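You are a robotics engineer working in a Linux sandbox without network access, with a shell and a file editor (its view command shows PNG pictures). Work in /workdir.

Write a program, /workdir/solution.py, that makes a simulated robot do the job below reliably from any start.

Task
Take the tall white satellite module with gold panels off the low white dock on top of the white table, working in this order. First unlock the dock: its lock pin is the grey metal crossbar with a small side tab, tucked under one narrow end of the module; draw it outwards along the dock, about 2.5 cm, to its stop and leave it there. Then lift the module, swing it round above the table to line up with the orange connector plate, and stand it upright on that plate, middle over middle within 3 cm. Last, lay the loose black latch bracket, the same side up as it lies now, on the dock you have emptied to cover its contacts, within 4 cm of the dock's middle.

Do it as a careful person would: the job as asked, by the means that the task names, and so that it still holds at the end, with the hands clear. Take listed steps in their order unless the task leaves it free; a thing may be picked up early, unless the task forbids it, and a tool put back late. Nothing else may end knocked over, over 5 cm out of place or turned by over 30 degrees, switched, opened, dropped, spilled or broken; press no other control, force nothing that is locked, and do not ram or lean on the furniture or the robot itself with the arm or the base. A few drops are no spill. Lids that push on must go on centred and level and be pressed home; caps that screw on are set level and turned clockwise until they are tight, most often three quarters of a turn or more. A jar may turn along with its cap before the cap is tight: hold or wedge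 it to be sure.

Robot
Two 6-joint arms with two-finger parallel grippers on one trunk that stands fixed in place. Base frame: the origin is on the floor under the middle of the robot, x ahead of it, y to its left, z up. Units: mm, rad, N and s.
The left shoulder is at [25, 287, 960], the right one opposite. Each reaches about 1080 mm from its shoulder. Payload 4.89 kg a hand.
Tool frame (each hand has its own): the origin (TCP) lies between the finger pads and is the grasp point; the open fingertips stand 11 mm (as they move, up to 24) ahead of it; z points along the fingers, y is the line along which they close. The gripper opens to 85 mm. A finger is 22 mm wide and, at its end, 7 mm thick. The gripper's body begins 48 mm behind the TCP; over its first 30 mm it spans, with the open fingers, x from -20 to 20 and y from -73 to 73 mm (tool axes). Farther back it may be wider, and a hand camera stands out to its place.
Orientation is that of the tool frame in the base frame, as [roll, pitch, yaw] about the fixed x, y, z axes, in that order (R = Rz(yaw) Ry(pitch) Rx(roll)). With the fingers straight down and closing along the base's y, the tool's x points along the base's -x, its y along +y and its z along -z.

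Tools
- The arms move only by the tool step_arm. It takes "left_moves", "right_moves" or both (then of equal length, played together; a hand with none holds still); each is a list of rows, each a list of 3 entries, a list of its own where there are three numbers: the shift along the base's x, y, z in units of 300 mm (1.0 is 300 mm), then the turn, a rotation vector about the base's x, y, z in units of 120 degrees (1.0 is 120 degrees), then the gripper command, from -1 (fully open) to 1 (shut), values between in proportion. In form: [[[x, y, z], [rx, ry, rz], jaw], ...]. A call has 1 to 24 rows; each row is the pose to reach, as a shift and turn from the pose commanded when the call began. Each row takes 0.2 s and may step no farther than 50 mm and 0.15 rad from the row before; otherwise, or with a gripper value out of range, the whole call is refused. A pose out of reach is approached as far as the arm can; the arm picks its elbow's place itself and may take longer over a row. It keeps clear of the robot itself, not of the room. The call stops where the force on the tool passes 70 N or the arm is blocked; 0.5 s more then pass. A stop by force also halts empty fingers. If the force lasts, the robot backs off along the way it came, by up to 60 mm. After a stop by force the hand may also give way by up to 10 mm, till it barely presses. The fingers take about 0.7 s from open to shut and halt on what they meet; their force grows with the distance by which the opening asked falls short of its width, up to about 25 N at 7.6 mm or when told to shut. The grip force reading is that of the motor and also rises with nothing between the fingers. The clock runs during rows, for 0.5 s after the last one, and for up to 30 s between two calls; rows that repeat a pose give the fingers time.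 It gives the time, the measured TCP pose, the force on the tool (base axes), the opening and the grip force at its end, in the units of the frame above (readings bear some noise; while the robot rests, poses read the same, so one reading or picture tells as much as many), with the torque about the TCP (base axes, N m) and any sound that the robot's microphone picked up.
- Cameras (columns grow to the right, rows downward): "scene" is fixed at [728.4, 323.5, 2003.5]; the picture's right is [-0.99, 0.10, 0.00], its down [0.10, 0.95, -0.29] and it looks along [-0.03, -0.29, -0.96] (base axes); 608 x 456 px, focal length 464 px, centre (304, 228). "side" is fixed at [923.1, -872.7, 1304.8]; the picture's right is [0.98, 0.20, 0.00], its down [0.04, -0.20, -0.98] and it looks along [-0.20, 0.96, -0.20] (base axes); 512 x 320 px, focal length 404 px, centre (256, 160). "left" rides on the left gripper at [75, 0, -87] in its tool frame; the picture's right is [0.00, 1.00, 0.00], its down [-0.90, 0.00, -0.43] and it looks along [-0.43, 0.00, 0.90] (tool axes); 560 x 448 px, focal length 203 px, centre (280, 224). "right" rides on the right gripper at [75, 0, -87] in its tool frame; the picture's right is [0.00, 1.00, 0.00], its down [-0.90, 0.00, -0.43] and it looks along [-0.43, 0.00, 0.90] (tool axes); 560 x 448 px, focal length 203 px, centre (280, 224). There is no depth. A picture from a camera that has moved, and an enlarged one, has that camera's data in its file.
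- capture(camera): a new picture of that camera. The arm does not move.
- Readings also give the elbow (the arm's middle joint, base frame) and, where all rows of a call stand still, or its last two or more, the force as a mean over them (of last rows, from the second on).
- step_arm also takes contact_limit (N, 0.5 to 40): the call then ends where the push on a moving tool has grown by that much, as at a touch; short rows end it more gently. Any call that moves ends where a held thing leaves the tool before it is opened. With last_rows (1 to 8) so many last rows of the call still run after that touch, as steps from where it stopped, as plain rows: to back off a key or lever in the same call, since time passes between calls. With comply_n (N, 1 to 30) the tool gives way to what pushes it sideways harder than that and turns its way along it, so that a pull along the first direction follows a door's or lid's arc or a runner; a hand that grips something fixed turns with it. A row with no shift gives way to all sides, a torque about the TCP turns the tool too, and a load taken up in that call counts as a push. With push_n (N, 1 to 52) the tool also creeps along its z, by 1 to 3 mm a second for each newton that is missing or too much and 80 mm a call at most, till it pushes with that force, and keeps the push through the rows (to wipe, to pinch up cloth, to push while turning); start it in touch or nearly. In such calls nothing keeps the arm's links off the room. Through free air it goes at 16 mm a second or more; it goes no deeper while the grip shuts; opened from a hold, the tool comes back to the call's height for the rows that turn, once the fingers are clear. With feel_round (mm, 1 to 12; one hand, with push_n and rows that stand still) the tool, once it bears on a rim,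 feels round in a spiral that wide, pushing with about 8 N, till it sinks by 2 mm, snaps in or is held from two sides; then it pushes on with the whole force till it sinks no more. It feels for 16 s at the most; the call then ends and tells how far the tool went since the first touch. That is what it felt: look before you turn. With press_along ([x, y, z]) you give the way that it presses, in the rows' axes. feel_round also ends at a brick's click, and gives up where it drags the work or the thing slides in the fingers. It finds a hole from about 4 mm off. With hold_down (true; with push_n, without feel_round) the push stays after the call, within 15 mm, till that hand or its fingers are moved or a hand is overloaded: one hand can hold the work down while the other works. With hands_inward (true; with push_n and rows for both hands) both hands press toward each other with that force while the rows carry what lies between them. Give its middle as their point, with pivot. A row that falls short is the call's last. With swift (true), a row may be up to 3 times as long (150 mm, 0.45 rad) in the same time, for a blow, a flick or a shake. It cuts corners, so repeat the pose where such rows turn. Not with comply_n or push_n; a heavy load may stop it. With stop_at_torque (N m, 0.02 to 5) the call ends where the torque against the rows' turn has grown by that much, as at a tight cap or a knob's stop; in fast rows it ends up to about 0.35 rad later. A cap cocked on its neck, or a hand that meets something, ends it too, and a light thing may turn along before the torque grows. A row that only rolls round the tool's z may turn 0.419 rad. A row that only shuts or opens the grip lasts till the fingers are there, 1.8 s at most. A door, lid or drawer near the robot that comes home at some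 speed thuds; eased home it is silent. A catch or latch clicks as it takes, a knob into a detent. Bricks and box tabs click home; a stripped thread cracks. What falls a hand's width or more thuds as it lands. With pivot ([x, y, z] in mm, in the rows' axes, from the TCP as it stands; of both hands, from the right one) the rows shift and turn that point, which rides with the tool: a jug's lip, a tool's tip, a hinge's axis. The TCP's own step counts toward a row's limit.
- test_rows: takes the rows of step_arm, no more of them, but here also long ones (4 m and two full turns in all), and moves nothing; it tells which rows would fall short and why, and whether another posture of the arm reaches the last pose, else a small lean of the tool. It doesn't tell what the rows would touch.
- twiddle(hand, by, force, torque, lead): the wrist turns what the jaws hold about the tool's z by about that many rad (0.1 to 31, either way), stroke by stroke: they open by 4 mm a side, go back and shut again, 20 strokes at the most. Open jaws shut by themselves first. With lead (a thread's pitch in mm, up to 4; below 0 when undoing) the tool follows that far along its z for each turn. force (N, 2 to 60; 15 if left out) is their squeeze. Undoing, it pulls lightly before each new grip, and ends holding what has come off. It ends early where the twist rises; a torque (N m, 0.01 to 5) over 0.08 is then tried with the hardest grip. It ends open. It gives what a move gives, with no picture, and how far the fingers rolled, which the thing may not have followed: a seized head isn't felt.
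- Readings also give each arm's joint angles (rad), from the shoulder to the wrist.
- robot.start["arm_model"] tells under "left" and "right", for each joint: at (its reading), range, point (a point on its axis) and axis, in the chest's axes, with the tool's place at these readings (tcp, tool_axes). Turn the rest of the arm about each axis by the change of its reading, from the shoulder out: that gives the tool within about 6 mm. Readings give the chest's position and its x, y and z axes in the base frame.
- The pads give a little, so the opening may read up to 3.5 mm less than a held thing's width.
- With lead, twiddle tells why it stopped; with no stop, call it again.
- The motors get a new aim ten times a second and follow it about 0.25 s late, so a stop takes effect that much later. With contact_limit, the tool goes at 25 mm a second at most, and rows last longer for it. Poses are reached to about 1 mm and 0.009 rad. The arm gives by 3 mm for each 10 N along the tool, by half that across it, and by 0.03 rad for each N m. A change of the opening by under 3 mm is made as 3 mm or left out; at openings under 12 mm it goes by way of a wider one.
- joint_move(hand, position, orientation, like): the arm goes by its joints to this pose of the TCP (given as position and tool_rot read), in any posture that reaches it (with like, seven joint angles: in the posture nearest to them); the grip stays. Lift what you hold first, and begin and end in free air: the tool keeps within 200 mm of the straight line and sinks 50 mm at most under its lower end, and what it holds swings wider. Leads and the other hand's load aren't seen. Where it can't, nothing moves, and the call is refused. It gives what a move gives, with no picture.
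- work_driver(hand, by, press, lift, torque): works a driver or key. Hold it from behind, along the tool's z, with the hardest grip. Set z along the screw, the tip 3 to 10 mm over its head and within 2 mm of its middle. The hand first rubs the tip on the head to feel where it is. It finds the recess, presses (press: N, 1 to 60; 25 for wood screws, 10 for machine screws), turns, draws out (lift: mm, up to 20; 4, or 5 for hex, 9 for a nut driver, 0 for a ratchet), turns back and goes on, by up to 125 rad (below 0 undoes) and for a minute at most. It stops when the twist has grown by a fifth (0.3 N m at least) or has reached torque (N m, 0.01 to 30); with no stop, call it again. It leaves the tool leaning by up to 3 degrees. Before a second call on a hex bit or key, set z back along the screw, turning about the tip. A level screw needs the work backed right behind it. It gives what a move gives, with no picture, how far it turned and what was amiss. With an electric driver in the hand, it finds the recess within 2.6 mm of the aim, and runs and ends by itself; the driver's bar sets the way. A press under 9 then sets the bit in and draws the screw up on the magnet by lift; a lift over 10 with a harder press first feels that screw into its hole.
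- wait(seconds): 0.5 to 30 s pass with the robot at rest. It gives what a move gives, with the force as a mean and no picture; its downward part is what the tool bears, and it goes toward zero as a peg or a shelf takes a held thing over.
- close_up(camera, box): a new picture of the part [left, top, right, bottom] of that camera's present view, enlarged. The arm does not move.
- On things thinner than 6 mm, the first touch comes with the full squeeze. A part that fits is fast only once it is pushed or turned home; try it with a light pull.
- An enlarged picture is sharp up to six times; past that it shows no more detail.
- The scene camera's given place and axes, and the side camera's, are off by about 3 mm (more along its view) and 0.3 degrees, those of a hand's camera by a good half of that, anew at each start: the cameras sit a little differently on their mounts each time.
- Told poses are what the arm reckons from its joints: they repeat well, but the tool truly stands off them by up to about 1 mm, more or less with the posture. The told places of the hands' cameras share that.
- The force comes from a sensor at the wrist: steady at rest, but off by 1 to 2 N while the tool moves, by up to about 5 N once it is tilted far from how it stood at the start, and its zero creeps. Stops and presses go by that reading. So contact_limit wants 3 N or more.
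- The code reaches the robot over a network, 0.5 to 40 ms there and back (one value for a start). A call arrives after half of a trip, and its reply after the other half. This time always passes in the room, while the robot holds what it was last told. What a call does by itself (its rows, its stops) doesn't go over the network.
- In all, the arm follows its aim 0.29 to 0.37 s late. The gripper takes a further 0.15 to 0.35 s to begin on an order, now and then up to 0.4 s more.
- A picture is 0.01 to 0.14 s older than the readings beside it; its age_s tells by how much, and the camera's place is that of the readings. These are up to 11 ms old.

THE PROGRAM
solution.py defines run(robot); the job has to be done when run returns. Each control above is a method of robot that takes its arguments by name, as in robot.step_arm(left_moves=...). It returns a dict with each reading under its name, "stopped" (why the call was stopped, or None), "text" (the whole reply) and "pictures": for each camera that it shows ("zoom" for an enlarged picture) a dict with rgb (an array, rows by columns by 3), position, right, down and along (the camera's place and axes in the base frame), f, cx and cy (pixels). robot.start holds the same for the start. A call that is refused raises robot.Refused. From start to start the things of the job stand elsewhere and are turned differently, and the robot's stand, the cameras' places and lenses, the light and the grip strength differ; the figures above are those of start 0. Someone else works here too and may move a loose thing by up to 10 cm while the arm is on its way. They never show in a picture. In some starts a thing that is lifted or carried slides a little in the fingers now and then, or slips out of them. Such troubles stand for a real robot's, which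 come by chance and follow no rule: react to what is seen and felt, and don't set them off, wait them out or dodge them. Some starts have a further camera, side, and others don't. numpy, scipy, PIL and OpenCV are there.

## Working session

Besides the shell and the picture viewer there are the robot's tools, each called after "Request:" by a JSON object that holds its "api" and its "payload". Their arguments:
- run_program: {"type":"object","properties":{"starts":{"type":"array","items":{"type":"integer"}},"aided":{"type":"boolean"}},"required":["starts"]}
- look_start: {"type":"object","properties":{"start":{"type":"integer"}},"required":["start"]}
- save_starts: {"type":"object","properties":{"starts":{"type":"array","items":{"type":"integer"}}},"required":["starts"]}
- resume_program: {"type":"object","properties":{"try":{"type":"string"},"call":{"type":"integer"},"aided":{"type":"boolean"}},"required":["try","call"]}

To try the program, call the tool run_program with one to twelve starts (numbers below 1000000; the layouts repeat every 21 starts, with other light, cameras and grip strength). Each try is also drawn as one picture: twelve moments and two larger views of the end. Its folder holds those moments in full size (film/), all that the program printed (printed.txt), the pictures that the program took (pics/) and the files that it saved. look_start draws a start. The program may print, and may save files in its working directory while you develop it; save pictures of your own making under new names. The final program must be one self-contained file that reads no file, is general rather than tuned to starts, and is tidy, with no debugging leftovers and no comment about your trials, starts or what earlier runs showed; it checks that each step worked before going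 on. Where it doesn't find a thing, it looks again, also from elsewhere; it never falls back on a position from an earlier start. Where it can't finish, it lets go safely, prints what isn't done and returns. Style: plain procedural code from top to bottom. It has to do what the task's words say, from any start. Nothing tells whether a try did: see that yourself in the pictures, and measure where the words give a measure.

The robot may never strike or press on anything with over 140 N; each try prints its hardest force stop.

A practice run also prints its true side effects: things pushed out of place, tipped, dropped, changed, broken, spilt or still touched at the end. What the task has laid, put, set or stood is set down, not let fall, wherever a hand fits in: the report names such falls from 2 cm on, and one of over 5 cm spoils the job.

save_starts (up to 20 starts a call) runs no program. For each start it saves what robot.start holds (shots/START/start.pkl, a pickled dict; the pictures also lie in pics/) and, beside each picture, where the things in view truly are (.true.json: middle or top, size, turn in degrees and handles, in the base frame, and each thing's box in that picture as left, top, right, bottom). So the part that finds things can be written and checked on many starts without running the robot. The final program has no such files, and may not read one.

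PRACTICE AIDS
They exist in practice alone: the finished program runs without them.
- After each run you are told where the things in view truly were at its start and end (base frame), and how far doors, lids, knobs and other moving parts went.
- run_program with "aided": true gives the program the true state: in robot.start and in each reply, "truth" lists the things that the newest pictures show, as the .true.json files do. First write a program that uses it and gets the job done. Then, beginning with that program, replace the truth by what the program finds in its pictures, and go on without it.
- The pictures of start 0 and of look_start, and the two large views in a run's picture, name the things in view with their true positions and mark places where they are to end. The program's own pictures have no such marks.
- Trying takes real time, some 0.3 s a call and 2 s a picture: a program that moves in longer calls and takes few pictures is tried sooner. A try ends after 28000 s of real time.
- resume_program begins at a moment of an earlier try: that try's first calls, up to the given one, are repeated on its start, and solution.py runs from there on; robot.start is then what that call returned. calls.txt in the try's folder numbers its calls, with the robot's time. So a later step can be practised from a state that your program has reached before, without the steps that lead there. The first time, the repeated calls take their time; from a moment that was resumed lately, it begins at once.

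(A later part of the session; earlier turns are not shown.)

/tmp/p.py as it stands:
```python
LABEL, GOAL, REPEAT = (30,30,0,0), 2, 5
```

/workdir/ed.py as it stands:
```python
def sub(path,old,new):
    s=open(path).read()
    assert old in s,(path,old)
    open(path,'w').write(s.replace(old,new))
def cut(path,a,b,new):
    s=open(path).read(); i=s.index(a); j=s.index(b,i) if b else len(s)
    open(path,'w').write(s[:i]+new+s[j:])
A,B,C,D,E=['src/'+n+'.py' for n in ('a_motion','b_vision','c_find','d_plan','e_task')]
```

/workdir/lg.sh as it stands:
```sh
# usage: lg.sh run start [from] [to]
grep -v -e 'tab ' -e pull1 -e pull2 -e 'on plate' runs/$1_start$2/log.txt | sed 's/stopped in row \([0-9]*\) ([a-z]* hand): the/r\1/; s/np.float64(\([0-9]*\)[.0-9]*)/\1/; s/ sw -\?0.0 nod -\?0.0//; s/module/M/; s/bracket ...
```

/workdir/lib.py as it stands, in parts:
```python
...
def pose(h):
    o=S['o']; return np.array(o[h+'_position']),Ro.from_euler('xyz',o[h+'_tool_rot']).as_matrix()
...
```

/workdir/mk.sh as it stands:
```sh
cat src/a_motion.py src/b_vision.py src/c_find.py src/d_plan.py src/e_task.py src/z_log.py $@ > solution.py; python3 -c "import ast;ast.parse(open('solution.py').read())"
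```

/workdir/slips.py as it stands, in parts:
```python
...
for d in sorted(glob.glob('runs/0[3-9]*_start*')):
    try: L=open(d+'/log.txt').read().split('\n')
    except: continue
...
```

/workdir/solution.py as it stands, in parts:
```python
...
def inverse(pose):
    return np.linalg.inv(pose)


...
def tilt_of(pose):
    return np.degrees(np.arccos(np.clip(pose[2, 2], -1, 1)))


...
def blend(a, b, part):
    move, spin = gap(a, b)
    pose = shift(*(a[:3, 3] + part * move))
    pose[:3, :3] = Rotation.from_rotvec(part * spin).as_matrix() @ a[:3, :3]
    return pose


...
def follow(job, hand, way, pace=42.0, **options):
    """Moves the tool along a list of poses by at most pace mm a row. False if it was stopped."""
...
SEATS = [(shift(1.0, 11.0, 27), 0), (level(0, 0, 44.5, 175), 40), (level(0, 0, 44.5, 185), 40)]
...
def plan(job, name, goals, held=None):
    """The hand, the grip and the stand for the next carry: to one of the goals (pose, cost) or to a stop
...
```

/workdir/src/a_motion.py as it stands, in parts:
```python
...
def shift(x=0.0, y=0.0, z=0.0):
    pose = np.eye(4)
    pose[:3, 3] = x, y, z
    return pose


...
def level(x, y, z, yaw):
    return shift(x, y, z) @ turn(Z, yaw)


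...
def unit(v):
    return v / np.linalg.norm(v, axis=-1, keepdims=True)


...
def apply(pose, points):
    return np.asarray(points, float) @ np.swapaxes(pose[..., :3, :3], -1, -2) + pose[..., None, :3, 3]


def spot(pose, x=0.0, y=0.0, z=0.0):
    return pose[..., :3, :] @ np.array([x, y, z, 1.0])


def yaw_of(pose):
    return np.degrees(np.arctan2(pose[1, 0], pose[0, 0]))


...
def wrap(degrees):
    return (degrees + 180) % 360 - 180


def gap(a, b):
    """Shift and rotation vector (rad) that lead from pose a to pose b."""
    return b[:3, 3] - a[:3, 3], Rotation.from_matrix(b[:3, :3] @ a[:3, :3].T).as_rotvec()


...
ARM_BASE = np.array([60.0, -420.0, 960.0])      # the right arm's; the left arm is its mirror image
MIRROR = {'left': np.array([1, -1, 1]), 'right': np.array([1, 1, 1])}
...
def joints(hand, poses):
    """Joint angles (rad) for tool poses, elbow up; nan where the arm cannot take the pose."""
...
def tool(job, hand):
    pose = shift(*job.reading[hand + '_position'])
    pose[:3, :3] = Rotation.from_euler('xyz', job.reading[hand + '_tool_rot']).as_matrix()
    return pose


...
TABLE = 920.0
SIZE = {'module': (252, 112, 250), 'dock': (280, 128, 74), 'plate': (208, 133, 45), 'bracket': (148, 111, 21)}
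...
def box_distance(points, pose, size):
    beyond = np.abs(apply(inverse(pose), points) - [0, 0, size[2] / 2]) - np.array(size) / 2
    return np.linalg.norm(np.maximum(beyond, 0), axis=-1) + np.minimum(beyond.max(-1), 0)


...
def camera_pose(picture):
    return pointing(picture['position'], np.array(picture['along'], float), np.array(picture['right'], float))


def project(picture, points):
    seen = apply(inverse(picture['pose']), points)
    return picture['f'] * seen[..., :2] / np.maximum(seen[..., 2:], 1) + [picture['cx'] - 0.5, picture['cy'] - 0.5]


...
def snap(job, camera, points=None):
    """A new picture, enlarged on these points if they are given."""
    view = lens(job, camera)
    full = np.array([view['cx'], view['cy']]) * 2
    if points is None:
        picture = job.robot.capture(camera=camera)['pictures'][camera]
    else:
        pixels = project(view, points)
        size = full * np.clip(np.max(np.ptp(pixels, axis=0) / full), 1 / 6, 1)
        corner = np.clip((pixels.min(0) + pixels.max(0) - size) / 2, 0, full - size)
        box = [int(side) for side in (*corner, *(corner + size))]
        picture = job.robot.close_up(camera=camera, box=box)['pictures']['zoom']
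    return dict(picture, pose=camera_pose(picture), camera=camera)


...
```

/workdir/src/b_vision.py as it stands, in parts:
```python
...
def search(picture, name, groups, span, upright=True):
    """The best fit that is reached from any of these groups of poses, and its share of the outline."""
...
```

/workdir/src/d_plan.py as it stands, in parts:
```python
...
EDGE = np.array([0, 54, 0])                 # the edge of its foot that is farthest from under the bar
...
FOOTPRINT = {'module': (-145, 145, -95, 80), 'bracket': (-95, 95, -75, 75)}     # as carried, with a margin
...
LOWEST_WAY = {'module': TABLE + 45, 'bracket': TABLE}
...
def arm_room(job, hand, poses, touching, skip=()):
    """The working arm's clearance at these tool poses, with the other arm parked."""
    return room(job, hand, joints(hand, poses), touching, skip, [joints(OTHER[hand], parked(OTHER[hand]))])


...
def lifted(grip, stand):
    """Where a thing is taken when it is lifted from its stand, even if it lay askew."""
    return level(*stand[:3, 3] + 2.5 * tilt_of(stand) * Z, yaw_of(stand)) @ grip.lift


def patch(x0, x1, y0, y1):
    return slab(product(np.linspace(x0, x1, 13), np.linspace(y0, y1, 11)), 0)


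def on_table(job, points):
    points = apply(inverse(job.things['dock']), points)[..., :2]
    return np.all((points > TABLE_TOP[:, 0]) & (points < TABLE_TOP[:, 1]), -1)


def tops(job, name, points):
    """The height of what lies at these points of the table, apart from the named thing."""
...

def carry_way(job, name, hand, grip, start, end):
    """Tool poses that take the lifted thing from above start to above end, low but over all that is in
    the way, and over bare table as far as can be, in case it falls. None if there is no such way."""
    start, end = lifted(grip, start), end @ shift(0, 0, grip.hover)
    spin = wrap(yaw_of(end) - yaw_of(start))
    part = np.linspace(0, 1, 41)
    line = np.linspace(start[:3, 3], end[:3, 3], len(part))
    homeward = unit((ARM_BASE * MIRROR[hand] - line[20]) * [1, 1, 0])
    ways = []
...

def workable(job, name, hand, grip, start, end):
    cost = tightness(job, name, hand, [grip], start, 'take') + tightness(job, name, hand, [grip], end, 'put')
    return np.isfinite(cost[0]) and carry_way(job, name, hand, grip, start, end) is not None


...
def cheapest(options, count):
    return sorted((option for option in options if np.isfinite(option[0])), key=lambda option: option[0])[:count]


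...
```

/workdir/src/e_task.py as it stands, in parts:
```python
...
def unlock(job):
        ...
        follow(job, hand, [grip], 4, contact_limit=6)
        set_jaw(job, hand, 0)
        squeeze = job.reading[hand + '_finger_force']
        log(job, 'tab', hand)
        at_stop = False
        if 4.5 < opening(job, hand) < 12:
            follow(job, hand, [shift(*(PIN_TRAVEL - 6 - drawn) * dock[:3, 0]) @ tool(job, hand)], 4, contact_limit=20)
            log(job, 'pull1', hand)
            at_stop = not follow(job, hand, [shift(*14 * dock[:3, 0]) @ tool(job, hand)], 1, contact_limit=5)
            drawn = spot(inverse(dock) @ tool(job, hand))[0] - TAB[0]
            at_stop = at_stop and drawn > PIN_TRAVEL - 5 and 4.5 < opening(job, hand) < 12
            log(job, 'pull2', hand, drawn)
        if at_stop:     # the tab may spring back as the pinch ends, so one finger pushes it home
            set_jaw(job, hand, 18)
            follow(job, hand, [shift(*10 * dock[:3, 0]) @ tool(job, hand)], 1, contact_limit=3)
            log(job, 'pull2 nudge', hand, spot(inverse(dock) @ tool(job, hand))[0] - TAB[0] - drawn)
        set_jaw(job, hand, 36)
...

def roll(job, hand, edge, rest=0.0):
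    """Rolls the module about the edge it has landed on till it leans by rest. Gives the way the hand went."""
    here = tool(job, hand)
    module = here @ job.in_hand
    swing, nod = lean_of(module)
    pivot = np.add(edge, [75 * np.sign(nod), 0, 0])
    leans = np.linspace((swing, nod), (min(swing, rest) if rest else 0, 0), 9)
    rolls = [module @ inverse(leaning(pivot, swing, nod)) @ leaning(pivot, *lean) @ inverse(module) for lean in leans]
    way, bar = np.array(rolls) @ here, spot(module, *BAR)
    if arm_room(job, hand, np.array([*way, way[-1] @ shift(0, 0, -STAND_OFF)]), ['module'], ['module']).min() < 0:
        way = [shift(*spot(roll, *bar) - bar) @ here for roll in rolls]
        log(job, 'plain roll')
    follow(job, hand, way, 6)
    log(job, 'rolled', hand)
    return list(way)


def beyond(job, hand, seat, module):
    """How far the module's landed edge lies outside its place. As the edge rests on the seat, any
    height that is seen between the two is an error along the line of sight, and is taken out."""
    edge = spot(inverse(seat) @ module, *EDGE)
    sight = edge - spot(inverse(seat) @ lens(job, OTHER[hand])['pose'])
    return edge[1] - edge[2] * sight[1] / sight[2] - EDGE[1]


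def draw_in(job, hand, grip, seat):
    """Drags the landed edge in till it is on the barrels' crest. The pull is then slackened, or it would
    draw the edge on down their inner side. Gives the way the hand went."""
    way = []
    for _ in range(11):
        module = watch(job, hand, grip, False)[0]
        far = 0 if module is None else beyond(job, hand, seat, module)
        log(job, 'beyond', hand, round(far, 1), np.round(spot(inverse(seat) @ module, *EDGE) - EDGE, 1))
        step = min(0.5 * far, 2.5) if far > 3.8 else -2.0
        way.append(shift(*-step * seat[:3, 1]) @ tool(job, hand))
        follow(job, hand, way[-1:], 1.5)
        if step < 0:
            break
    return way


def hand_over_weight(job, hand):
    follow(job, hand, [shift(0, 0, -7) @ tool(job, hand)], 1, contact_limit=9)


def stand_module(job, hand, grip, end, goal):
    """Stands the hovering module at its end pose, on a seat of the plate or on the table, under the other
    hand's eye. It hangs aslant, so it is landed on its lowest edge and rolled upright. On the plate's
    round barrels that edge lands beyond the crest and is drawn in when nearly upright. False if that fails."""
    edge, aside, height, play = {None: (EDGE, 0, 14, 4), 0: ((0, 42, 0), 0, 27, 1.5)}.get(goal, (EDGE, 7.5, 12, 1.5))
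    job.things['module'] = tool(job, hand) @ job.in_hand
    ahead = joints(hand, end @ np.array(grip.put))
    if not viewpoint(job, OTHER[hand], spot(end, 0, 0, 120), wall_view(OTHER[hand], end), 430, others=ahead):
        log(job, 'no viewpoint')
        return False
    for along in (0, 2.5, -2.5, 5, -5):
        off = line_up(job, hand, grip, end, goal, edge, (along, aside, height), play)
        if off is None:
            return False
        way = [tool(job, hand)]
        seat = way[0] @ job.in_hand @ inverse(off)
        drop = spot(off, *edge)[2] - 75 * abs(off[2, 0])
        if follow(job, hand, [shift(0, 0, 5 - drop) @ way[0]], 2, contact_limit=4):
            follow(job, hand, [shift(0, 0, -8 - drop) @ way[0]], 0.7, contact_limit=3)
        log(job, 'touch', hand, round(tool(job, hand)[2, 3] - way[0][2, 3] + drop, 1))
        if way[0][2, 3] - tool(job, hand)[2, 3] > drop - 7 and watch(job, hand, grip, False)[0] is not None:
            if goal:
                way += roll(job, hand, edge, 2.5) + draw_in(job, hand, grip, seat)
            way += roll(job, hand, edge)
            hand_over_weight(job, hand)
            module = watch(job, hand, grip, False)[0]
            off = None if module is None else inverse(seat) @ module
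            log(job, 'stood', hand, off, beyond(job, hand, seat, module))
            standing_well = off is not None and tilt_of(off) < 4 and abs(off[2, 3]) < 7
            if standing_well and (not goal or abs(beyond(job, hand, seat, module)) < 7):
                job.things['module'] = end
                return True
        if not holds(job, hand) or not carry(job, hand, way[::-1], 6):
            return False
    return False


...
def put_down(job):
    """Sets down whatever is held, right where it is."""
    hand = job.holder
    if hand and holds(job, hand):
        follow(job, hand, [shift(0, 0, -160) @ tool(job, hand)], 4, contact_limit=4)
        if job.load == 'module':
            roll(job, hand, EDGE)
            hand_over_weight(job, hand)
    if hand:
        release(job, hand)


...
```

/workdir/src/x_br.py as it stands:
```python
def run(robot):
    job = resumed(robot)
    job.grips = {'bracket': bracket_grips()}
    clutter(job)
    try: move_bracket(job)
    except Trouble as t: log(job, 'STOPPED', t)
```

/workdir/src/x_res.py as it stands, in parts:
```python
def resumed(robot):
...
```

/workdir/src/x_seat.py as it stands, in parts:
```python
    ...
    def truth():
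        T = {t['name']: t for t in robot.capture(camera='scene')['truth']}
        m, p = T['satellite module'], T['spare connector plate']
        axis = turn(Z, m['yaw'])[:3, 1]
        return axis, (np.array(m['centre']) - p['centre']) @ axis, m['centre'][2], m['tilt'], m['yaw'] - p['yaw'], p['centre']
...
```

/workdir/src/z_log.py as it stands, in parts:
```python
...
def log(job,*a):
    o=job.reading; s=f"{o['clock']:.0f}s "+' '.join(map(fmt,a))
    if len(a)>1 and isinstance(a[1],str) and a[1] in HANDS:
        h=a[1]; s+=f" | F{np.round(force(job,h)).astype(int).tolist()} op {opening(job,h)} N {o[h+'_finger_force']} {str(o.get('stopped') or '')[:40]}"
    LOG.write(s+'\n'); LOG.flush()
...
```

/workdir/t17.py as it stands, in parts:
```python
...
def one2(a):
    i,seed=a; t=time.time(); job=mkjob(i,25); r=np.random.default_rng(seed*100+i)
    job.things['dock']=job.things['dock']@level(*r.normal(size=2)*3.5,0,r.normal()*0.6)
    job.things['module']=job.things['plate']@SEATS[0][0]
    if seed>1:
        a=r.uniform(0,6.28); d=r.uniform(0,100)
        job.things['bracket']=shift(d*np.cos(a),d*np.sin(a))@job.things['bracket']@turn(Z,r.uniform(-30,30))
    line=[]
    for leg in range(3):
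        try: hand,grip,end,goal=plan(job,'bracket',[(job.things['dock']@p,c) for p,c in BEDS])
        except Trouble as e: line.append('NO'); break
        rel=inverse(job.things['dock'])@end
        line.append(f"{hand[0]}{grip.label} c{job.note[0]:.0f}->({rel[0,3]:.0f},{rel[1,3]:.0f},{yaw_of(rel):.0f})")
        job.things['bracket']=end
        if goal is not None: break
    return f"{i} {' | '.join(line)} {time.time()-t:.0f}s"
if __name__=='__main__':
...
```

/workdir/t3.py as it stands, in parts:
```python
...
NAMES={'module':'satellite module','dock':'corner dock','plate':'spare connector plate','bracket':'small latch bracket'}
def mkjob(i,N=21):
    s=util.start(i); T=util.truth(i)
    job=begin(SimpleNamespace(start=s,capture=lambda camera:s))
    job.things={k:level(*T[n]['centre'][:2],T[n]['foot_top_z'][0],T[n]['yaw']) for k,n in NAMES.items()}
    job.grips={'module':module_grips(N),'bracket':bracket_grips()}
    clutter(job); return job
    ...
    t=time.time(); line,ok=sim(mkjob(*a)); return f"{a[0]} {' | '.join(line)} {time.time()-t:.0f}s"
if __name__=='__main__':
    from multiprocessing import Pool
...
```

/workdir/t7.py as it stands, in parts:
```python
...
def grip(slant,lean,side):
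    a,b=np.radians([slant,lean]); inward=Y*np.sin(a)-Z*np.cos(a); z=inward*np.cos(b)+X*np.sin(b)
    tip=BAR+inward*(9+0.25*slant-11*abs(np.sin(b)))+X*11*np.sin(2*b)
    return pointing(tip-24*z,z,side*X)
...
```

```bash
cd /workdir; cp src/d_plan.py /tmp/d_plan_old.py; cat > /tmp/e.py <<'EOF'
from ed import *
cut(D, 'def carry_way(', 'def workable(', '''def courses(hand, start, end):
    """Ways over the table from one pose to another, as level poses at no height: straight or bent,
    turning either way round, on the way or on the spot at both ends."""
    part = np.linspace(0, 1, 49)
    trip, spin = gap(start, end)[0], wrap(yaw_of(end) - yaw_of(start))
    homeward = unit((ARM_BASE * MIRROR[hand] - start[:3, 3] - trip / 2) * [1, 1, 0])
    heading = np.degrees(np.arctan2(trip[1], trip[0])) - yaw_of(start)
    for swing in (spin, spin - 360 * np.sign(spin)):
        lengthwise = swing / 2 + wrap(2 * heading - swing) / 2
        styles = [(part, np.interp(part, turning, (0, swing))) for turning in ((0, 1), (0, 0.5), (0.25, 0.75), (0.5, 1))]
        styles += [(np.clip(2 * part - 0.5, 0, 1), np.interp(part, (0, 0.25, 0.75, 1), (0, midway, midway, swing)))
                   for midway in (0, lengthwise, swing)]
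        for (progress, turned), bend in product(styles, (0, 40, 80, 140, 200, -40, -80, -140)):
            places = start[:3, 3] + np.outer(progress, trip) + np.outer(bend * np.sin(np.pi * progress), homeward)
            steps = np.maximum(np.linalg.norm(np.diff(places, axis=0), axis=1), 320 * np.radians(np.abs(np.diff(turned))))
            yield np.array([level(*place[:2], 0, yaw_of(start) + yaw) for place, yaw in zip(places, turned)]), steps


def hazard(job, name, poses):
    """How bad a fall would be at each of these places. Worst is beside the table, or with one long side
    over something high, for then the thing would topple."""
    under = apply(poses, patch(-85, 85, -55, 55))
    ground = tops(job, name, under).reshape(-1, 13, 11).max(1)
    lopsided = np.abs(ground[:, :5].max(1) - ground[:, 6:].max(1)) > 25
    return 0.3 + 0.3 * (ground.max(1) > TABLE) + 3 * (lopsided | ~on_table(job, under).all(1))


def carry_way(job, name, hand, grip, start, end):
    """Tool poses that take the lifted thing from above start to above end, low but over all that is in
    the way, and where a fall would do the least harm. None if there is no such way."""
    start, end = lifted(grip, start), end @ shift(0, 0, grip.hover)
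    ways = []
    for poses, steps in courses(hand, start, end):
        heights = np.maximum(tops(job, name, apply(poses[1:-1], patch(*FOOTPRINT[name]))).max(1), LOWEST_WAY[name])
        needs = np.concatenate([[start[2, 3]], heights + grip.headroom, [end[2, 3]]])
        along = np.concatenate([[0], np.cumsum(steps)])
        poses[:, 2, 3] = (needs - 0.4 * np.abs(along - along[:, None])).max(1)
        poses[[0, -1]] = start, end
        way = poses @ grip.carried
        if heights.max() < TABLE + 100 and np.abs(np.diff(joints(hand, way), axis=0)).max() < 0.5:
            ways.append((steps @ hazard(job, name, poses[1:]), way))
    for _, way in cheapest(ways, len(ways)):
        if arm_room(job, hand, way, [name, 'dock'], [name]).min() > 0:
            return way
    return None


''')
EOF
python3 /tmp/e.py; sh mk.sh; grep -n "def tops" -A10 src/d_plan.py; cat vz.py | head
```

```text
120:def tops(job, name, points):
121-    """The height of what lies at these points of the table, apart from the named thing."""
122-    heights = TABLE + 45.0 * cluttered(job, points)
123-    for other, pose in job.things.items():
124-        if other != name:
125-            over = box_distance(points + pose[2, 3] * Z, pose, SIZE[other]) < 1
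126-            heights = np.maximum(heights, over * (pose[2, 3] + SIZE[other][2]))
127-    return heights
128-
129-
130-def courses(hand, start, end):
from solution import *
import solution as S
from PIL import Image
import util,pickle,glob
def draw(p,name,pose,shapes=None,span=2):
    im=p['rgb'].copy()
    pts,n,seen,found=edges(p,name,pose,span); px=project(p,apply(pose,pts))
    miss=np.abs(dot(px-seen,n))
    for a,f,m in zip(px,found,miss):
        cv2.circle(im,tuple(int(v) for v in np.round(a*8)),10,(0,255,0) if f and m<max(1,.8*scale(p,pose)) else (255,255,0) if f else (255,0,255),-1,cv2.LINE_AA,3)
```

```bash
cd /workdir; cat > t18.py <<'EOF'
from t3 import *
import solution as S
src=open('/tmp/d_plan_old.py').read(); i=src.index('def carry_way('); j=src.index('def workable(')
ns=dict(S.__dict__); exec(src[i:j],ns); old_way=ns['carry_way']
def meas(job,way,grip):
    poses=way@inverse(grip.carried)
    fine=np.array([blend(a,b,k) for a,b in zip(poses,poses[1:]) for k in (0,.5)])
    st=np.array([max(np.linalg.norm(m),320*np.linalg.norm(s)) for m,s in map(gap,fine,fine[1:])])
    j=SimpleNamespace(things=job.things,clutter=np.zeros_like(job.clutter))
    h=hazard(j,'module',fine[1:])
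    return f"{st.sum():.0f}/{st[h>2].sum():.0f}"
def one(a):
    i,N=a; t=time.time(); job=mkjob(i,N); line=[]
    for leg in range(3):
        hand,grip,end,goal=plan(job,'module',[(job.things['plate']@p,c) for p,c in SEATS])
        s=job.things['module']; o=old_way(job,'module',hand,grip,s,end); t1=time.time(); n=carry_way(job,'module',hand,grip,s,end); t1=time.time()-t1
        line.append(f"{hand[0]}{grip.label} g{goal} old {meas(job,o,grip) if o is not None else None} new {meas(job,n,grip)} {t1:.1f}s")
        job.things['module']=end
        if goal is not None: break
    return f"{i} {' | '.join(line)} {time.time()-t:.0f}s"
if __name__=='__main__':
    from multiprocessing import Pool
    for l in Pool().map(one,[(i,25) for i in range(21)]): print(l.replace(', ',','))
EOF
time OMP_NUM_THREADS=1 python3 t18.py
```

```text
0 r(35,-40,22,0) gNone old 235/0 new 223/0 0.6s | l(30,0,0,0) g0 old 282/0 new 320/133 0.5s 16s
1 l(35,0,61,0) g0 old 565/7 new 566/6 0.5s 8s
2 r(30,-20,0,0) gNone old 328/0 new 409/0 0.6s | l(25,0,0,0) g0 old 480/347 new 483/343 0.5s 21s
3 r(30,-40,86,0) gNone old 357/155 new 381/152 0.6s | l(35,40,0,0) g0 old 259/0 new 288/0 0.5s 15s
4 r(30,-20,0,0) gNone old 264/0 new 265/0 0.5s | l(30,0,0,0) g0 old 598/536 new 670/627 0.5s 20s
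5 l(25,0,0,0) g0 old 361/0 new 379/0 0.8s 6s
6 r(35,-10,22,0) g0 old 425/75 new 426/76 0.7s 13s
7 r(25,-20,0,0) g0 old 499/0 new 479/0 0.5s 11s
8 l(30,20,0,0) g0 old 361/0 new 400/0 0.8s 11s
9 r(30,-20,0,0) g0 old 508/13 new 502/26 0.4s 11s
10 r(30,-40,52,0) gNone old 266/0 new 275/0 0.8s | l(30,0,0,0) g0 old 545/0 new 547/0 0.5s 16s
11 l(30,-10,0,0) g0 old 333/0 new 509/0 0.4s 5s
12 r(30,-20,0,0) gNone old 410/33 new 434/29 0.5s | r(30,30,0,0) g2 old 525/139 new 571/100 0.8s 86s
13 r(30,40,0,0) g1 old 606/0 new 578/0 0.6s 11s
14 r(35,30,44,0) g2 old 537/0 new 653/0 0.4s 34s
15 r(30,-40,86,0) gNone old 396/189 new 426/170 0.4s | l(30,-20,0,0) g1 old 339/305 new 341/305 0.6s 21s
16 r(30,-20,0,0) gNone old 309/0 new 323/0 0.7s | l(25,0,0,0) g0 old 345/308 new 451/420 0.4s 25s
17 r(30,-10,0,0) gNone old 334/0 new 378/0 0.9s | l(30,0,0,0) g0 old 372/170 new 499/230 0.4s 23s
18 l(30,0,0,0) g0 old 419/21 new 464/12 0.8s 7s
19 l(35,0,61,0) g0 old 443/49 new 445/51 0.7s 6s
20 r(30,-20,0,0) gNone old 282/0 new 387/0 0.5s | l(30,10,0,0) g1 old 387/20 new 391/16 0.4s 19s
real	3m26.776s
user	5m53.870s
sys	0m22.413s
```

```bash
cd /workdir; cat > /tmp/e.py <<'EOF'
from ed import *
sub(D, "box_distance(points + pose[2, 3] * Z, pose, SIZE[other]) < 1", "box_distance(points * [1, 1, 0] + pose[2, 3] * Z, pose, SIZE[other]) < 1")
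sub('t18.py', """    return f"{st.sum():.0f}/{st[h>2].sum():.0f}\"""", """    off=~on_table(job,apply(fine[1:],patch(-85,85,-55,55))).all(1)
    return f"{st.sum():.0f}/{st[(h>2)&~off].sum():.0f}/{st[off].sum():.0f}\"""")
EOF
python3 /tmp/e.py; sh mk.sh; time OMP_NUM_THREADS=1 python3 t18.py
```

```text
0 r(35,-40,22,0) gNone old 235/75/0 new 227/89/0 0.5s | l(30,0,0,0) g0 old 282/14/0 new 320/23/133 0.4s 12s
1 l(35,0,61,0) g0 old 565/211/7 new 731/95/25 0.4s 7s
2 r(30,-20,0,0) gNone old 328/73/0 new 408/76/0 0.4s | l(25,0,0,0) g0 old 480/0/347 new 483/0/343 0.4s 14s
3 r(30,-40,86,0) gNone old 357/37/155 new 381/31/152 0.4s | l(35,40,0,0) g0 old 259/94/0 new 262/93/0 0.4s 12s
4 r(30,-20,0,0) gNone old 264/72/0 new 264/74/0 0.5s | l(30,0,0,0) g0 old 598/0/536 new 670/0/627 0.4s 13s
5 l(25,0,0,0) g0 old 361/172/0 new 437/107/0 0.5s 4s
6 r(35,-10,22,0) g0 old 425/145/75 new 426/143/76 0.4s 8s
7 r(25,-20,0,0) g0 old 499/110/0 new 501/130/0 0.5s 7s
8 l(30,20,0,0) g0 old 361/192/0 new 367/163/0 0.4s 7s
9 r(30,-20,0,0) g0 old 508/150/13 new 502/78/26 0.4s 9s
10 r(30,-40,52,0) gNone old 266/95/0 new 326/92/0 0.5s | l(30,0,0,0) g0 old 545/0/0 new 554/23/0 0.4s 12s
11 l(30,-10,0,0) g0 old 333/100/0 new 334/94/0 0.4s 3s
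12 r(30,-20,0,0) gNone old 410/64/33 new 434/48/29 0.5s | r(30,30,0,0) g2 old 525/84/139 new 571/145/108 0.7s 67s
13 r(30,40,0,0) g1 old 606/104/0 new 608/107/0 0.4s 7s
14 r(35,30,44,0) g2 old 537/286/0 new 539/108/0 0.6s 35s
15 r(30,-40,86,0) gNone old 396/34/189 new 426/33/170 0.4s | l(30,-20,0,0) g1 old 339/0/305 new 341/0/305 0.5s 18s
16 r(30,-20,0,0) gNone old 309/82/0 new 311/81/0 0.7s | l(25,0,0,0) g0 old 345/0/308 new 451/0/420 0.4s 21s
17 r(30,-10,0,0) gNone old 334/113/0 new 386/71/0 0.6s | l(30,0,0,0) g0 old 372/31/170 new 499/15/230 0.5s 18s
18 l(30,0,0,0) g0 old 419/163/21 new 464/136/12 0.5s 5s
19 l(35,0,61,0) g0 old 443/256/49 new 493/172/82 0.7s 6s
20 r(30,-20,0,0) gNone old 282/99/0 new 328/69/0 0.4s | l(30,10,0,0) g1 old 387/18/20 new 395/12/20 0.4s 17s
real	2m43.105s
user	4m37.761s
sys	0m20.165s
```

```bash
cd /workdir; cat > /tmp/t.py <<'EOF'
from t3 import *
for i in range(21):
    T=util.truth(i); P={k:level(*T[n]['centre'][:2],0,T[n]['yaw']) for k,n in NAMES.items()}
    r=inverse(P['dock'])@P['plate']; print(i, np.round(r[:2,3]), round(yaw_of(r)), end=' | ')
job=mkjob(4); p=util.start(4)['pictures']['scene']; p=dict(p,pose=camera_pose(p))
im=p['rgb'].copy()
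for x in range(-700,501,100):
    for y in range(-400,501,100):
        a=project(p,spot(job.things['dock'],x,y,0)[None])[0]
        inside=-650<x<360 and -320<y<=100
        cv2.circle(im,tuple(int(v) for v in a),2,(0,200,0) if inside else (255,0,0),-1)
Image.fromarray(im).resize((1216,912)).save('v/tt.png')
EOF
PYTHONPATH=. python3 /tmp/t.py
```

```text
Traceback (most recent call last):
  File "/tmp/t.py", line 1, in <module>
    from t3 import *
  File "/workdir/t3.py", line 1, in <module>
    from vz import *
  File "/workdir/vz.py", line 1, in <module>
    from solution import *
  File "/workdir/solution.py", line 10, in <module>
    import cv2
ModuleNotFoundError: No module named 'cv2'
```

View /workdir/v/tt.png

```text
The path /workdir/v/tt.png does not exist. Please provide a valid path.
```

```bash
cd /workdir; cp /tmp/t.py t19.py; python3 t19.py
```

```text
0 [-381. -237.] 16 | 1 [-527. -245.] 29 | 2 [-493. -269.] 57 | 3 [-337. -173.] 35 | 4 [-400. -256.] 75 | 5 [-278. -238.] 10 | 6 [-212. -265.] 77 | 7 [-452. -147.] -3 | 8 [-298. -215.] -5 | 9 [-433. -257.] 26 | 10 [-358. -222.] -12 | 11 [-237. -220.] 25 | 12 [-337. -262.] -108 | 13 [-540. -115.] -71 | 14 [-507. -196.] -116 | 15 [-488. -245.] 147 | 16 [-390. -267.] -64 | 17 [-483. -268.] 64 | 18 [-356. -242.] -47 | 19 [-399. -263.] -50 | 20 [-569. -164.] -150 | 
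```

View /workdir/v/tt.png

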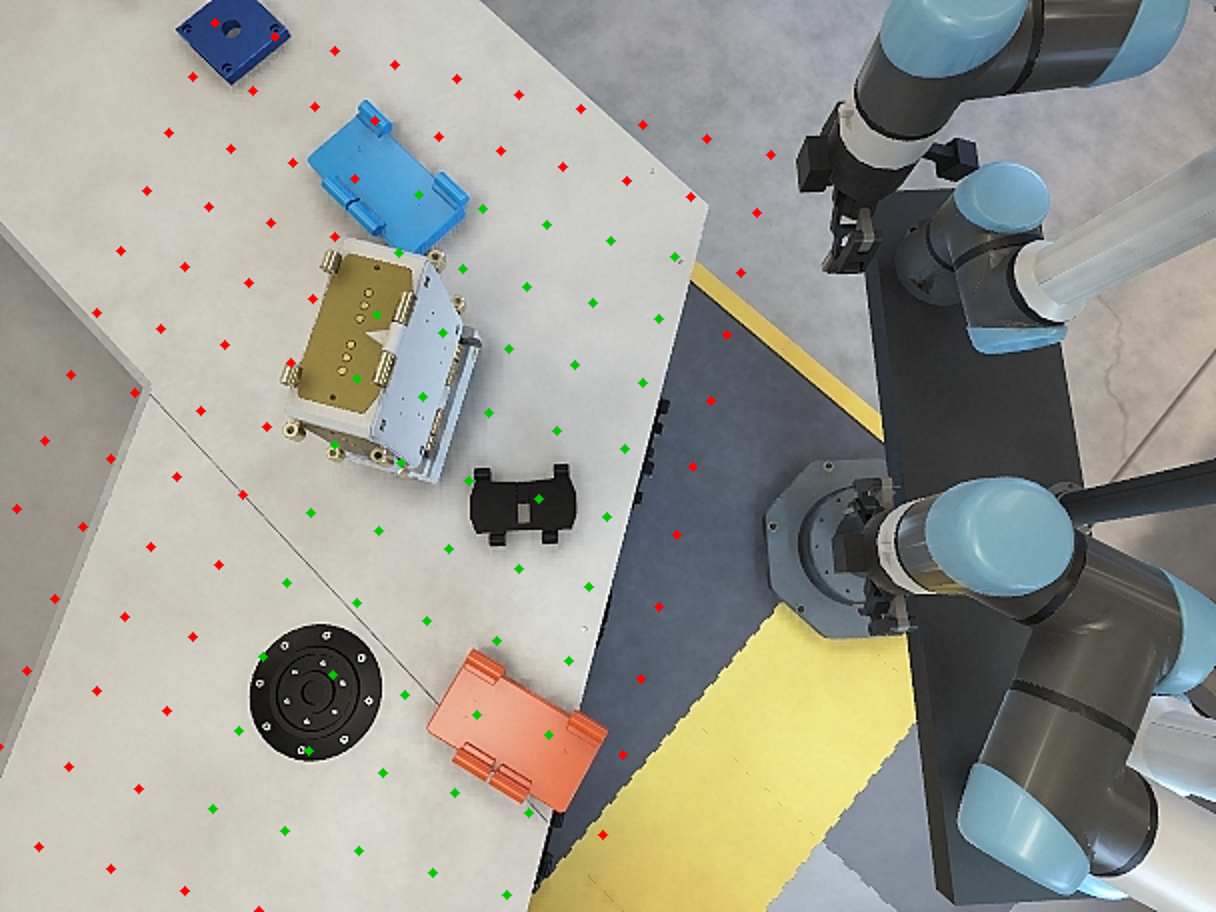

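```bash
cd /workdir; cp src/e_task.py /tmp/e_task_drag.py; cat > /tmp/e.py <<'EOF'
from ed import *
sub(D, """    under = apply(poses, patch(-85, 85, -55, 55))
    ground = tops(job, name, under).reshape(-1, 13, 11).max(1)
""", """    ground = tops(job, name, apply(poses, patch(-85, 85, -55, 55))).reshape(-1, 13, 11).max(1)
""")
sub(D, "3 * (lopsided | ~on_table(job, under).all(1))", "3 * lopsided + 3 * ~on_table(job, apply(poses, patch(-45, 45, -35, 35))).all(1)")
cut(E, 'def draw_in(', 'def hand_over_weight', '')
sub(E, """            if goal:
                way += roll(job, hand, edge, 2.5) + draw_in(job, hand, grip, seat)
""", "")
sub(E, "(EDGE, 7.5, 12, 1.5)", "(EDGE, 2, 12, 1.5)")
sub(E, "tool(job, hand)], 1, contact_limit=9)", "tool(job, hand)], 1, contact_limit=5)")
sub(E, "log(job, 'stood', hand, off, beyond(job, hand, seat, module))", "log(job, 'stood', hand, off, off is not None and beyond(job, hand, seat, module))")
EOF
python3 /tmp/e.py; cat > mkt.py <<'EOF'
import re,sys,glob
T={}
for d in sys.argv[1:]:
    L=open('runs/'+d+'/log.txt').read().split('\n'); C=[l.split() for l in open('runs/'+d+'/calls.txt')]
    plan=None
    for l in L:
        if ' plan ' in l:
            m=re.search(r"\[\('([lr])', (\([^\]]*?\))\)\]\) (\d) ",l.replace('np.float64','').replace('np.int64',''))
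            plan=m and (eval(m.group(2)),int(m.group(3)))
        if plan and len(plan[0])==4 and 'watch module' in l:
            t=int(l.split('s')[0]); k=next(i for i,c in enumerate(C) if c[3]=='close_up' and abs(float(c[1])-t)<=0.6)
            T[float(C[k-1][1])]=plan; print(d,C[k-1][0],plan,l[l.index('['):l.index('slid')+30]); break
open('/tmp/p.py','w').write(f'TABLE_={T}\nREPEAT=1\n')
EOF
python3 mkt.py 072_start{370,369,390,391,392,393,398,411,413,414,419}; cat > /tmp/e.py <<'EOF'
from ed import *
sub('src/x_stand.py', "    job = resumed(robot)\n    hand = job.holder", "    LABEL, GOAL = TABLE_[min(TABLE_, key=lambda t: abs(t - robot.start['clock']))]\n    job = resumed(robot)\n    hand = job.holder")
EOF
python3 /tmp/e.py; sh mk.sh src/x_stand.py /tmp/p.py; cat /tmp/p.py
```

```text
072_start370 42 ((30, 30, 0, 0), 1) [863.3 77.2 1003.3 yaw -3.9 sw 6.1 nod 0.3] 1.00 slid [ 0.9  3.8 -2.9] 1.00
072_start369 70 ((30, 20, 0, 0), 2) [741.5 142.2 1010.6 yaw -29.8 sw 6.8 nod -0.6] 0.98 slid [-1.8 -1.4  0.7] -1.60
072_start390 69 ((30, 40, 0, 0), 2) [729.2 128.7 1000.4 yaw -30.9 sw 16.6 nod 1.0] 0.97 slid [  3.2   7.4 -12.7] 5.20
072_start391 42 ((25, 30, 0, 0), 1) [863.7 62.8 1005.4 yaw -3.9 sw 4.6 nod -0.6] 1.00 slid [-3.4  1.   3.1] 2.80
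072_start392 44 ((35, 20, 0, 0), 2) [862.1 8.3 1009.9 yaw -37.9 sw 8.2 nod -0.5] 0.95 slid [ 0.1  4.4 -1.1] -1.00
072_start393 70 ((25, -10, 0, 0), 2) [945.1 360.6 999.9 yaw -134.7 sw 2.1 nod 0.0] 0.98 slid [-4.4  0.1 -3.8] -0.10
072_start398 85 ((25, 0, 0, 0), 1) [900.8 397.7 1008.4 yaw -81.3 sw 6.7 nod -0.1] 0.96 slid [0.9 1.1 1. ] 0.10
072_start411 42 ((25, 0, 0, 0), 1) [738.0 132.9 1006.6 yaw -40.1 sw 3.3 nod -0.3] 0.85 slid [-1.2  2.1  3.1] 1.20
072_start413 42 ((30, 0, 0, 0), 1) [864.1 9.4 1001.9 yaw -48.1 sw 0.2 nod -0.2] 0.81 slid [ 1.5  3.9 -2.4] -1.80
072_start414 99 ((35, -10, 7, 0), 1) [927.2 375.8 996.5 yaw -144.7 sw 10.4 nod -0.0] 0.91 slid [-0.4  2.4 -6.5] 6.90
072_start419 72 ((25, 0, 0, 0), 1) [896.1 404.1 1005.6 yaw -81.4 sw 2.8 nod -0.5] 0.98 slid [-2.2  1.7  0.7] 0.70
TABLE_={92.3: ((30, 30, 0, 0), 1), 194.2: ((30, 20, 0, 0), 2), 192.6: ((30, 40, 0, 0), 2), 93.0: ((25, 30, 0, 0), 1), 97.3: ((35, 20, 0, 0), 2), 167.2: ((25, -10, 0, 0), 2), 208.1: ((25, 0, 0, 0), 1), 85.8: ((25, 0, 0, 0), 1), 92.5: ((30, 0, 0, 0), 1), 230.9: ((35, -10, 7, 0), 1), 171.0: ((25, 0, 0, 0), 1)}
REPEAT=1
```

Request:
{"api": "resume_program", "payload": {"try": "072_start390", "call": 69, "aided": true}}

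```text
start 390: the program ran to its end; ended at 215 s after 21 calls; force stops 0; side effects: none; picture: runs/073_start390/film.png
truly, at the start (base frame, mm): corner dock lock pin middle [860.0, -317.0, 985.0], slid to 26.0 (shut 0.0, open 26.0); satellite module middle [893.0, -259.0, 1100.0], turned -107.0 degrees; spare connector plate middle [740.0, 140.0, 942.0], turned 145.0 degrees; small latch bracket middle [739.0, -189.0, 930.0], turned -122.0 degrees; corner dock middle [893.0, -259.0, 956.0], turned -107.0 degrees
truly, at the end (base frame, mm): corner dock lock pin middle [852.0, -342.0, 985.0], slid to -0.0 (shut 0.0, open 26.0); satellite module middle [740.0, 142.0, 1089.0], turned -31.0 degrees; spare connector plate middle [740.0, 140.0, 942.0], turned 145.0 degrees; small latch bracket middle [739.0, -189.0, 930.0], turned -122.0 degrees; corner dock middle [893.0, -259.0, 956.0], turned -107.0 degrees
truly, parts that move: corner dock lock pin slides from 0 (shut) to 26 (open) mm: 26 at the start, -0 to 26 on the way, -0 at the end
```

Request:
{"api": "resume_program", "payload": {"try": "072_start411", "call": 42, "aided": true}}

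```text
start 411: the program ran to its end; ended at 109 s after 19 calls; force stops 0; side effects: none; picture: runs/074_start411/film.png
truly, at the start (base frame, mm): corner dock lock pin middle [860.0, -317.0, 985.0], slid to 26.0 (shut 0.0, open 26.0); satellite module middle [893.0, -259.0, 1100.0], turned -107.0 degrees; spare connector plate middle [740.0, 140.0, 942.0], turned 145.0 degrees; small latch bracket middle [739.0, -189.0, 930.0], turned -122.0 degrees; corner dock middle [893.0, -259.0, 956.0], turned -107.0 degrees
truly, at the end (base frame, mm): corner dock lock pin middle [852.0, -342.0, 985.0], slid to -0.0 (shut 0.0, open 26.0); satellite module middle [742.0, 143.0, 1089.0], turned -40.0 degrees; spare connector plate middle [740.0, 140.0, 942.0], turned 145.0 degrees; small latch bracket middle [739.0, -189.0, 930.0], turned -122.0 degrees; corner dock middle [893.0, -259.0, 956.0], turned -107.0 degrees
truly, parts that move: corner dock lock pin slides from 0 (shut) to 26 (open) mm: 26 at the start, -0 to 26 on the way, -0 at the end
```

Request:
{"api": "resume_program", "payload": {"try": "072_start391", "call": 42, "aided": true}}

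```text
start 391: the program ran to its end; ended at 113 s after 21 calls; force stops 0; side effects: none; picture: runs/075_start391/film.png
truly, at the start (base frame, mm): corner dock lock pin middle [789.0, -529.0, 985.0], slid to 26.0 (shut 0.0, open 26.0); satellite module middle [822.0, -472.0, 1100.0], turned -107.0 degrees; spare connector plate middle [870.0, 78.0, 942.0], turned -178.0 degrees; small latch bracket middle [653.0, -285.0, 930.0], turned 127.0 degrees; corner dock middle [822.0, -472.0, 956.0], turned -107.0 degrees
truly, at the end (base frame, mm): corner dock lock pin middle [781.0, -554.0, 985.0], slid to -0.0 (shut 0.0, open 26.0); satellite module middle [868.0, 83.0, 1089.0], turned -3.0 degrees; spare connector plate middle [870.0, 78.0, 942.0], turned -178.0 degrees; small latch bracket middle [653.0, -285.0, 930.0], turned 127.0 degrees; corner dock middle [822.0, -472.0, 956.0], turned -107.0 degrees
truly, parts that move: corner dock lock pin slides from 0 (shut) to 26 (open) mm: 26 at the start, -0 to 26 on the way, -0 at the end
```

Request:
{"api": "resume_program", "payload": {"try": "072_start414", "call": 99, "aided": true}}

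```text
start 414: the program ran to its end; ended at 252 s after 19 calls; force stops 0; side effects: none; picture: runs/076_start414/film.png
truly, at the start (base frame, mm): corner dock lock pin middle [1001.0, -246.0, 985.0], slid to 26.0 (shut 0.0, open 26.0); satellite module middle [1034.0, -189.0, 1100.0], turned -107.0 degrees; spare connector plate middle [942.0, 350.0, 942.0], turned 40.0 degrees; small latch bracket middle [813.0, -115.0, 930.0], turned 178.0 degrees; corner dock middle [1034.0, -189.0, 956.0], turned -107.0 degrees
truly, at the end (base frame, mm): corner dock lock pin middle [993.0, -271.0, 985.0], slid to -0.0 (shut 0.0, open 26.0); satellite module middle [942.0, 346.0, 1089.0], turned -145.0 degrees; spare connector plate middle [942.0, 350.0, 942.0], turned 40.0 degrees; small latch bracket middle [813.0, -115.0, 930.0], turned 178.0 degrees; corner dock middle [1034.0, -189.0, 956.0], turned -107.0 degrees; corner dock contact block middle [1034.0, -189.0, 984.0], slid to -0.0 (shut 0.0, open 3.0)
truly, parts that move: corner dock lock pin slides from 0 (shut) to 26 (open) mm: 26 at the start, -0 to 26 on the way, -0 at the end; corner dock contact block slides from 0 (shut) to 3 (open) mm: -0 at the start, -0 to -0 on the way, -0 at the end
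```

```bash
cd /workdir; for d in runs/07[3-6]_*; do echo $d; r=${d:5:3}; sh lg.sh $r ${d##*start} | grep -v "watch plate" | tail -7; done
```

```text
runs/073_start390
205s touch R -1.90 | F[0, 1, -11] op 26.0 N 21.3 r14 forc
205s watch M R [743.7 141.3 974.9 yaw -30.4 sw 13.1 nod 1.3] 0.94 slid [  2.7   7.5 -12.2] 5.70
209s rolled R | F[1, 2, -4] op 26.0 N 21.0 
210s watch M R [742.8 139.3 961.6 yaw -31.0 sw 0.3 nod -0.1] 0.93 slid [  2.6   7.3 -13.2] 5.60
210s stood R [1.0 1.8 -0.6 yaw -0.2 sw 0.3 nod -0.1] 1.18 | F[0, 2, -5] op 26.0 N 21.6 r4 force
210s RESULT True ([0.3, 1.4, 147.0], 0, 4.0, [740.0, 140.0, 942.0])
215s END ([-1.0, 1.7, 147.0], 1, 4.0, [740.0, 140.0, 942.0])
runs/074_start411
99s touch R -1.70 | F[1, 0, -13] op 24.4 N 42.8 r15 forc
99s watch M R [742.8 142.7 969.4 yaw -40.0 sw 2.9 nod -0.1] 0.84 slid [-0.8  1.8  2.8] 1.10
103s rolled R | F[2, 2, -11] op 24.4 N 43.4 
105s watch M R [744.1 142.9 967.0 yaw -40.0 sw -0.1 nod -0.3] 0.99 slid [-0.7  2.3  2.8] 1.20
105s stood R [-0.4 4.1 -0.5 yaw 0.0 sw -0.1 nod -0.3] 3.58 | F[2, 1, -11] op 24.4 N 43.0 r5 force
105s RESULT True ([-0.4, 3.6, 147.0], 0, -5.0, [740.0, 140.0, 942.0])
109s END ([-0.4, 3.6, 147.0], 0, -5.0, [740.0, 140.0, 942.0])
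runs/075_start391
105s touch R -3.70 | F[2, 2, -13] op 25.1 N 38.2 r18 forc
105s watch M R [863.4 83.8 970.7 yaw -3.6 sw 4.2 nod -0.3] 1.00 slid [-3.2  0.3  2.8] 2.70
107s rolled R | F[2, 1, -10] op 25.1 N 37.7 
108s watch M R [863.2 83.7 967.1 yaw -3.9 sw 0.1 nod 0.0] 1.00 slid [-3.7  0.7  2.8] 2.70
108s stood R [-1.0 3.2 -1.9 yaw -0.2 sw 0.1 nod 0.0] 5.55 | F[2, 0, -9] op 25.1 N 37.2 r5 force
108s RESULT True ([-2.3, 4.9, 148.0], 0, -5.0, [870.0, 78.0, 942.0])
113s END ([-2.3, 4.9, 147.0], 0, -5.0, [870.0, 78.0, 942.0])
runs/076_start414
243s touch L -0.70 | F[0, -2, -15] op 26.5 N 41.0 r13 force
243s watch M L [940.3 346.5 972.3 yaw -145.0 sw 10.3 nod -0.2] 0.91 slid [ 0.5  2.8 -6.5] 6.80
246s rolled L | F[3, -2, -12] op 26.5 N 40.8 
247s watch M L [940.5 348.1 963.0 yaw -144.8] 0.91 slid [ 0.   2.  -6.7] 6.90
247s stood L [1.0 3.2 0.4 yaw -0.3] 2.86 | F[2, -2, -12] op 26.5 N 40.6 r5 force 
247s RESULT True ([1.7, 2.5, 147.0], 0, -5.0, [942.0, 350.0, 942.0])
252s END ([2.3, 3.3, 147.0], 1, -5.0, [942.0, 350.0, 942.0])
```

```bash
cd /workdir; cat > /tmp/e.py <<'EOF'
from ed import *
cut(E, 'def beyond(', 'def hand_over_weight', '')
sub(E, "(EDGE, 2, 12, 1.5)", "(EDGE, 1, 12, 1.5)")
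sub(E, "log(job, 'stood', hand, off, off is not None and beyond(job, hand, seat, module))", "log(job, 'stood', hand, off)")
sub(E, """            standing_well = off is not None and tilt_of(off) < 4 and abs(off[2, 3]) < 7
            if standing_well and (not goal or abs(beyond(job, hand, seat, module)) < 7):
""", """            if off is not None and tilt_of(off) < 4 and abs(off[2, 3]) < 7 and abs(off[1, 3]) < (8 if goal else 20):
""")
sub(E, '''def roll(job, hand, edge, rest=0.0):
    """Rolls the module about the edge it has landed on till it leans by rest. Gives the way the hand went."""''',
'''def roll_upright(job, hand, edge):
    """Rolls the module upright about the edge it has landed on, and lets it bear on its foot.
    Gives the way the hand rolled."""''')
sub(E, "leans = np.linspace((swing, nod), (min(swing, rest) if rest else 0, 0), 9)", "leans = np.linspace((swing, nod), 0, 9)")
sub(E, """    log(job, 'rolled', hand)
    return list(way)
""", """    log(job, 'rolled', hand)
    follow(job, hand, [shift(0, 0, -7) @ tool(job, hand)], 1, contact_limit=5)
    return list(way)
""")
cut(E, 'def hand_over_weight(', 'def stand_module', '')
sub(E, """            way += roll(job, hand, edge)
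            hand_over_weight(job, hand)
""", """            way += roll_upright(job, hand, edge)
""")
sub(E, """            roll(job, hand, EDGE)
            hand_over_weight(job, hand)
""", """            roll_upright(job, hand, EDGE)
""")
sub(E, """ and rolled upright. On the plate's
    round barrels that edge lands beyond the crest and is drawn in when nearly upright. False if that fails.\"\"\"""", """ and rolled upright. False if that fails.\"\"\"""")
EOF
python3 /tmp/e.py; sh mk.sh; grep -n "def roll_upright" -A60 src/e_task.py; python3 -c "
import solution"
```

```text
237:def roll_upright(job, hand, edge):
238-    """Rolls the module upright about the edge it has landed on, and lets it bear on its foot.
239-    Gives the way the hand rolled."""
240-    here = tool(job, hand)
241-    module = here @ job.in_hand
242-    swing, nod = lean_of(module)
243-    pivot = np.add(edge, [75 * np.sign(nod), 0, 0])
244-    leans = np.linspace((swing, nod), 0, 9)
245-    rolls = [module @ inverse(leaning(pivot, swing, nod)) @ leaning(pivot, *lean) @ inverse(module) for lean in leans]
246-    way, bar = np.array(rolls) @ here, spot(module, *BAR)
247-    if arm_room(job, hand, np.array([*way, way[-1] @ shift(0, 0, -STAND_OFF)]), ['module'], ['module']).min() < 0:
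248-        way = [shift(*spot(roll, *bar) - bar) @ here for roll in rolls]
249-        log(job, 'plain roll')
250-    follow(job, hand, way, 6)
251-    log(job, 'rolled', hand)
252-    follow(job, hand, [shift(0, 0, -7) @ tool(job, hand)], 1, contact_limit=5)
253-    return list(way)
254-
255-
256-def stand_module(job, hand, grip, end, goal):
257-    """Stands the hovering module at its end pose, on a seat of the plate or on the table, under the other
258-    hand's eye. It hangs aslant, so it is landed on its lowest edge and rolled upright. False if that fails."""
259-    edge, aside, height, play = {None: (EDGE, 0, 14, 4), 0: ((0, 42, 0), 0, 27, 1.5)}.get(goal, (EDGE, 1, 12, 1.5))
260-    job.things['module'] = tool(job, hand) @ job.in_hand
261-    ahead = joints(hand, end @ np.array(grip.put))
262-    if not viewpoint(job, OTHER[hand], spot(end, 0, 0, 120), wall_view(OTHER[hand], end), 430, others=ahead):
263-        log(job, 'no viewpoint')
264-        return False
265-    for along in (0, 2.5, -2.5, 5, -5):
266-        off = line_up(job, hand, grip, end, goal, edge, (along, aside, height), play)
267-        if off is None:
268-            return False
269-        way = [tool(job, hand)]
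270-        seat = way[0] @ job.in_hand @ inverse(off)
271-        drop = spot(off, *edge)[2] - 75 * abs(off[2, 0])
272-        if follow(job, hand, [shift(0, 0, 5 - drop) @ way[0]], 2, contact_limit=4):
273-            follow(job, hand, [shift(0, 0, -8 - drop) @ way[0]], 0.7, contact_limit=3)
274-        log(job, 'touch', hand, round(tool(job, hand)[2, 3] - way[0][2, 3] + drop, 1))
275-        if way[0][2, 3] - tool(job, hand)[2, 3] > drop - 7 and watch(job, hand, grip, False)[0] is not None:
276-            way += roll_upright(job, hand, edge)
277-            module = watch(job, hand, grip, False)[0]
278-            off = None if module is None else inverse(seat) @ module
279-            log(job, 'stood', hand, off)
280-            if off is not None and tilt_of(off) < 4 and abs(off[2, 3]) < 7 and abs(off[1, 3]) < (8 if goal else 20):
281-                job.things['module'] = end
282-                return True
283-        if not holds(job, hand) or not carry(job, hand, way[::-1], 6):
284-            return False
285-    return False
286-
287-
288-def module_is_seated(job):
289-    pose = inverse(job.things['plate']) @ job.things['module']
290-    log(job, 'module on plate', pose)
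291-    return np.hypot(*pose[:2, 3]) < 24 and 18 < pose[2, 3] < 52 and tilt_of(pose) < 4 and abs(wrap(2 * yaw_of(pose))) < 20
292-
293-
294-def move_module(job):
295-    prices = [cost for _, cost in SEATS]
296-
297-    def seats():
```

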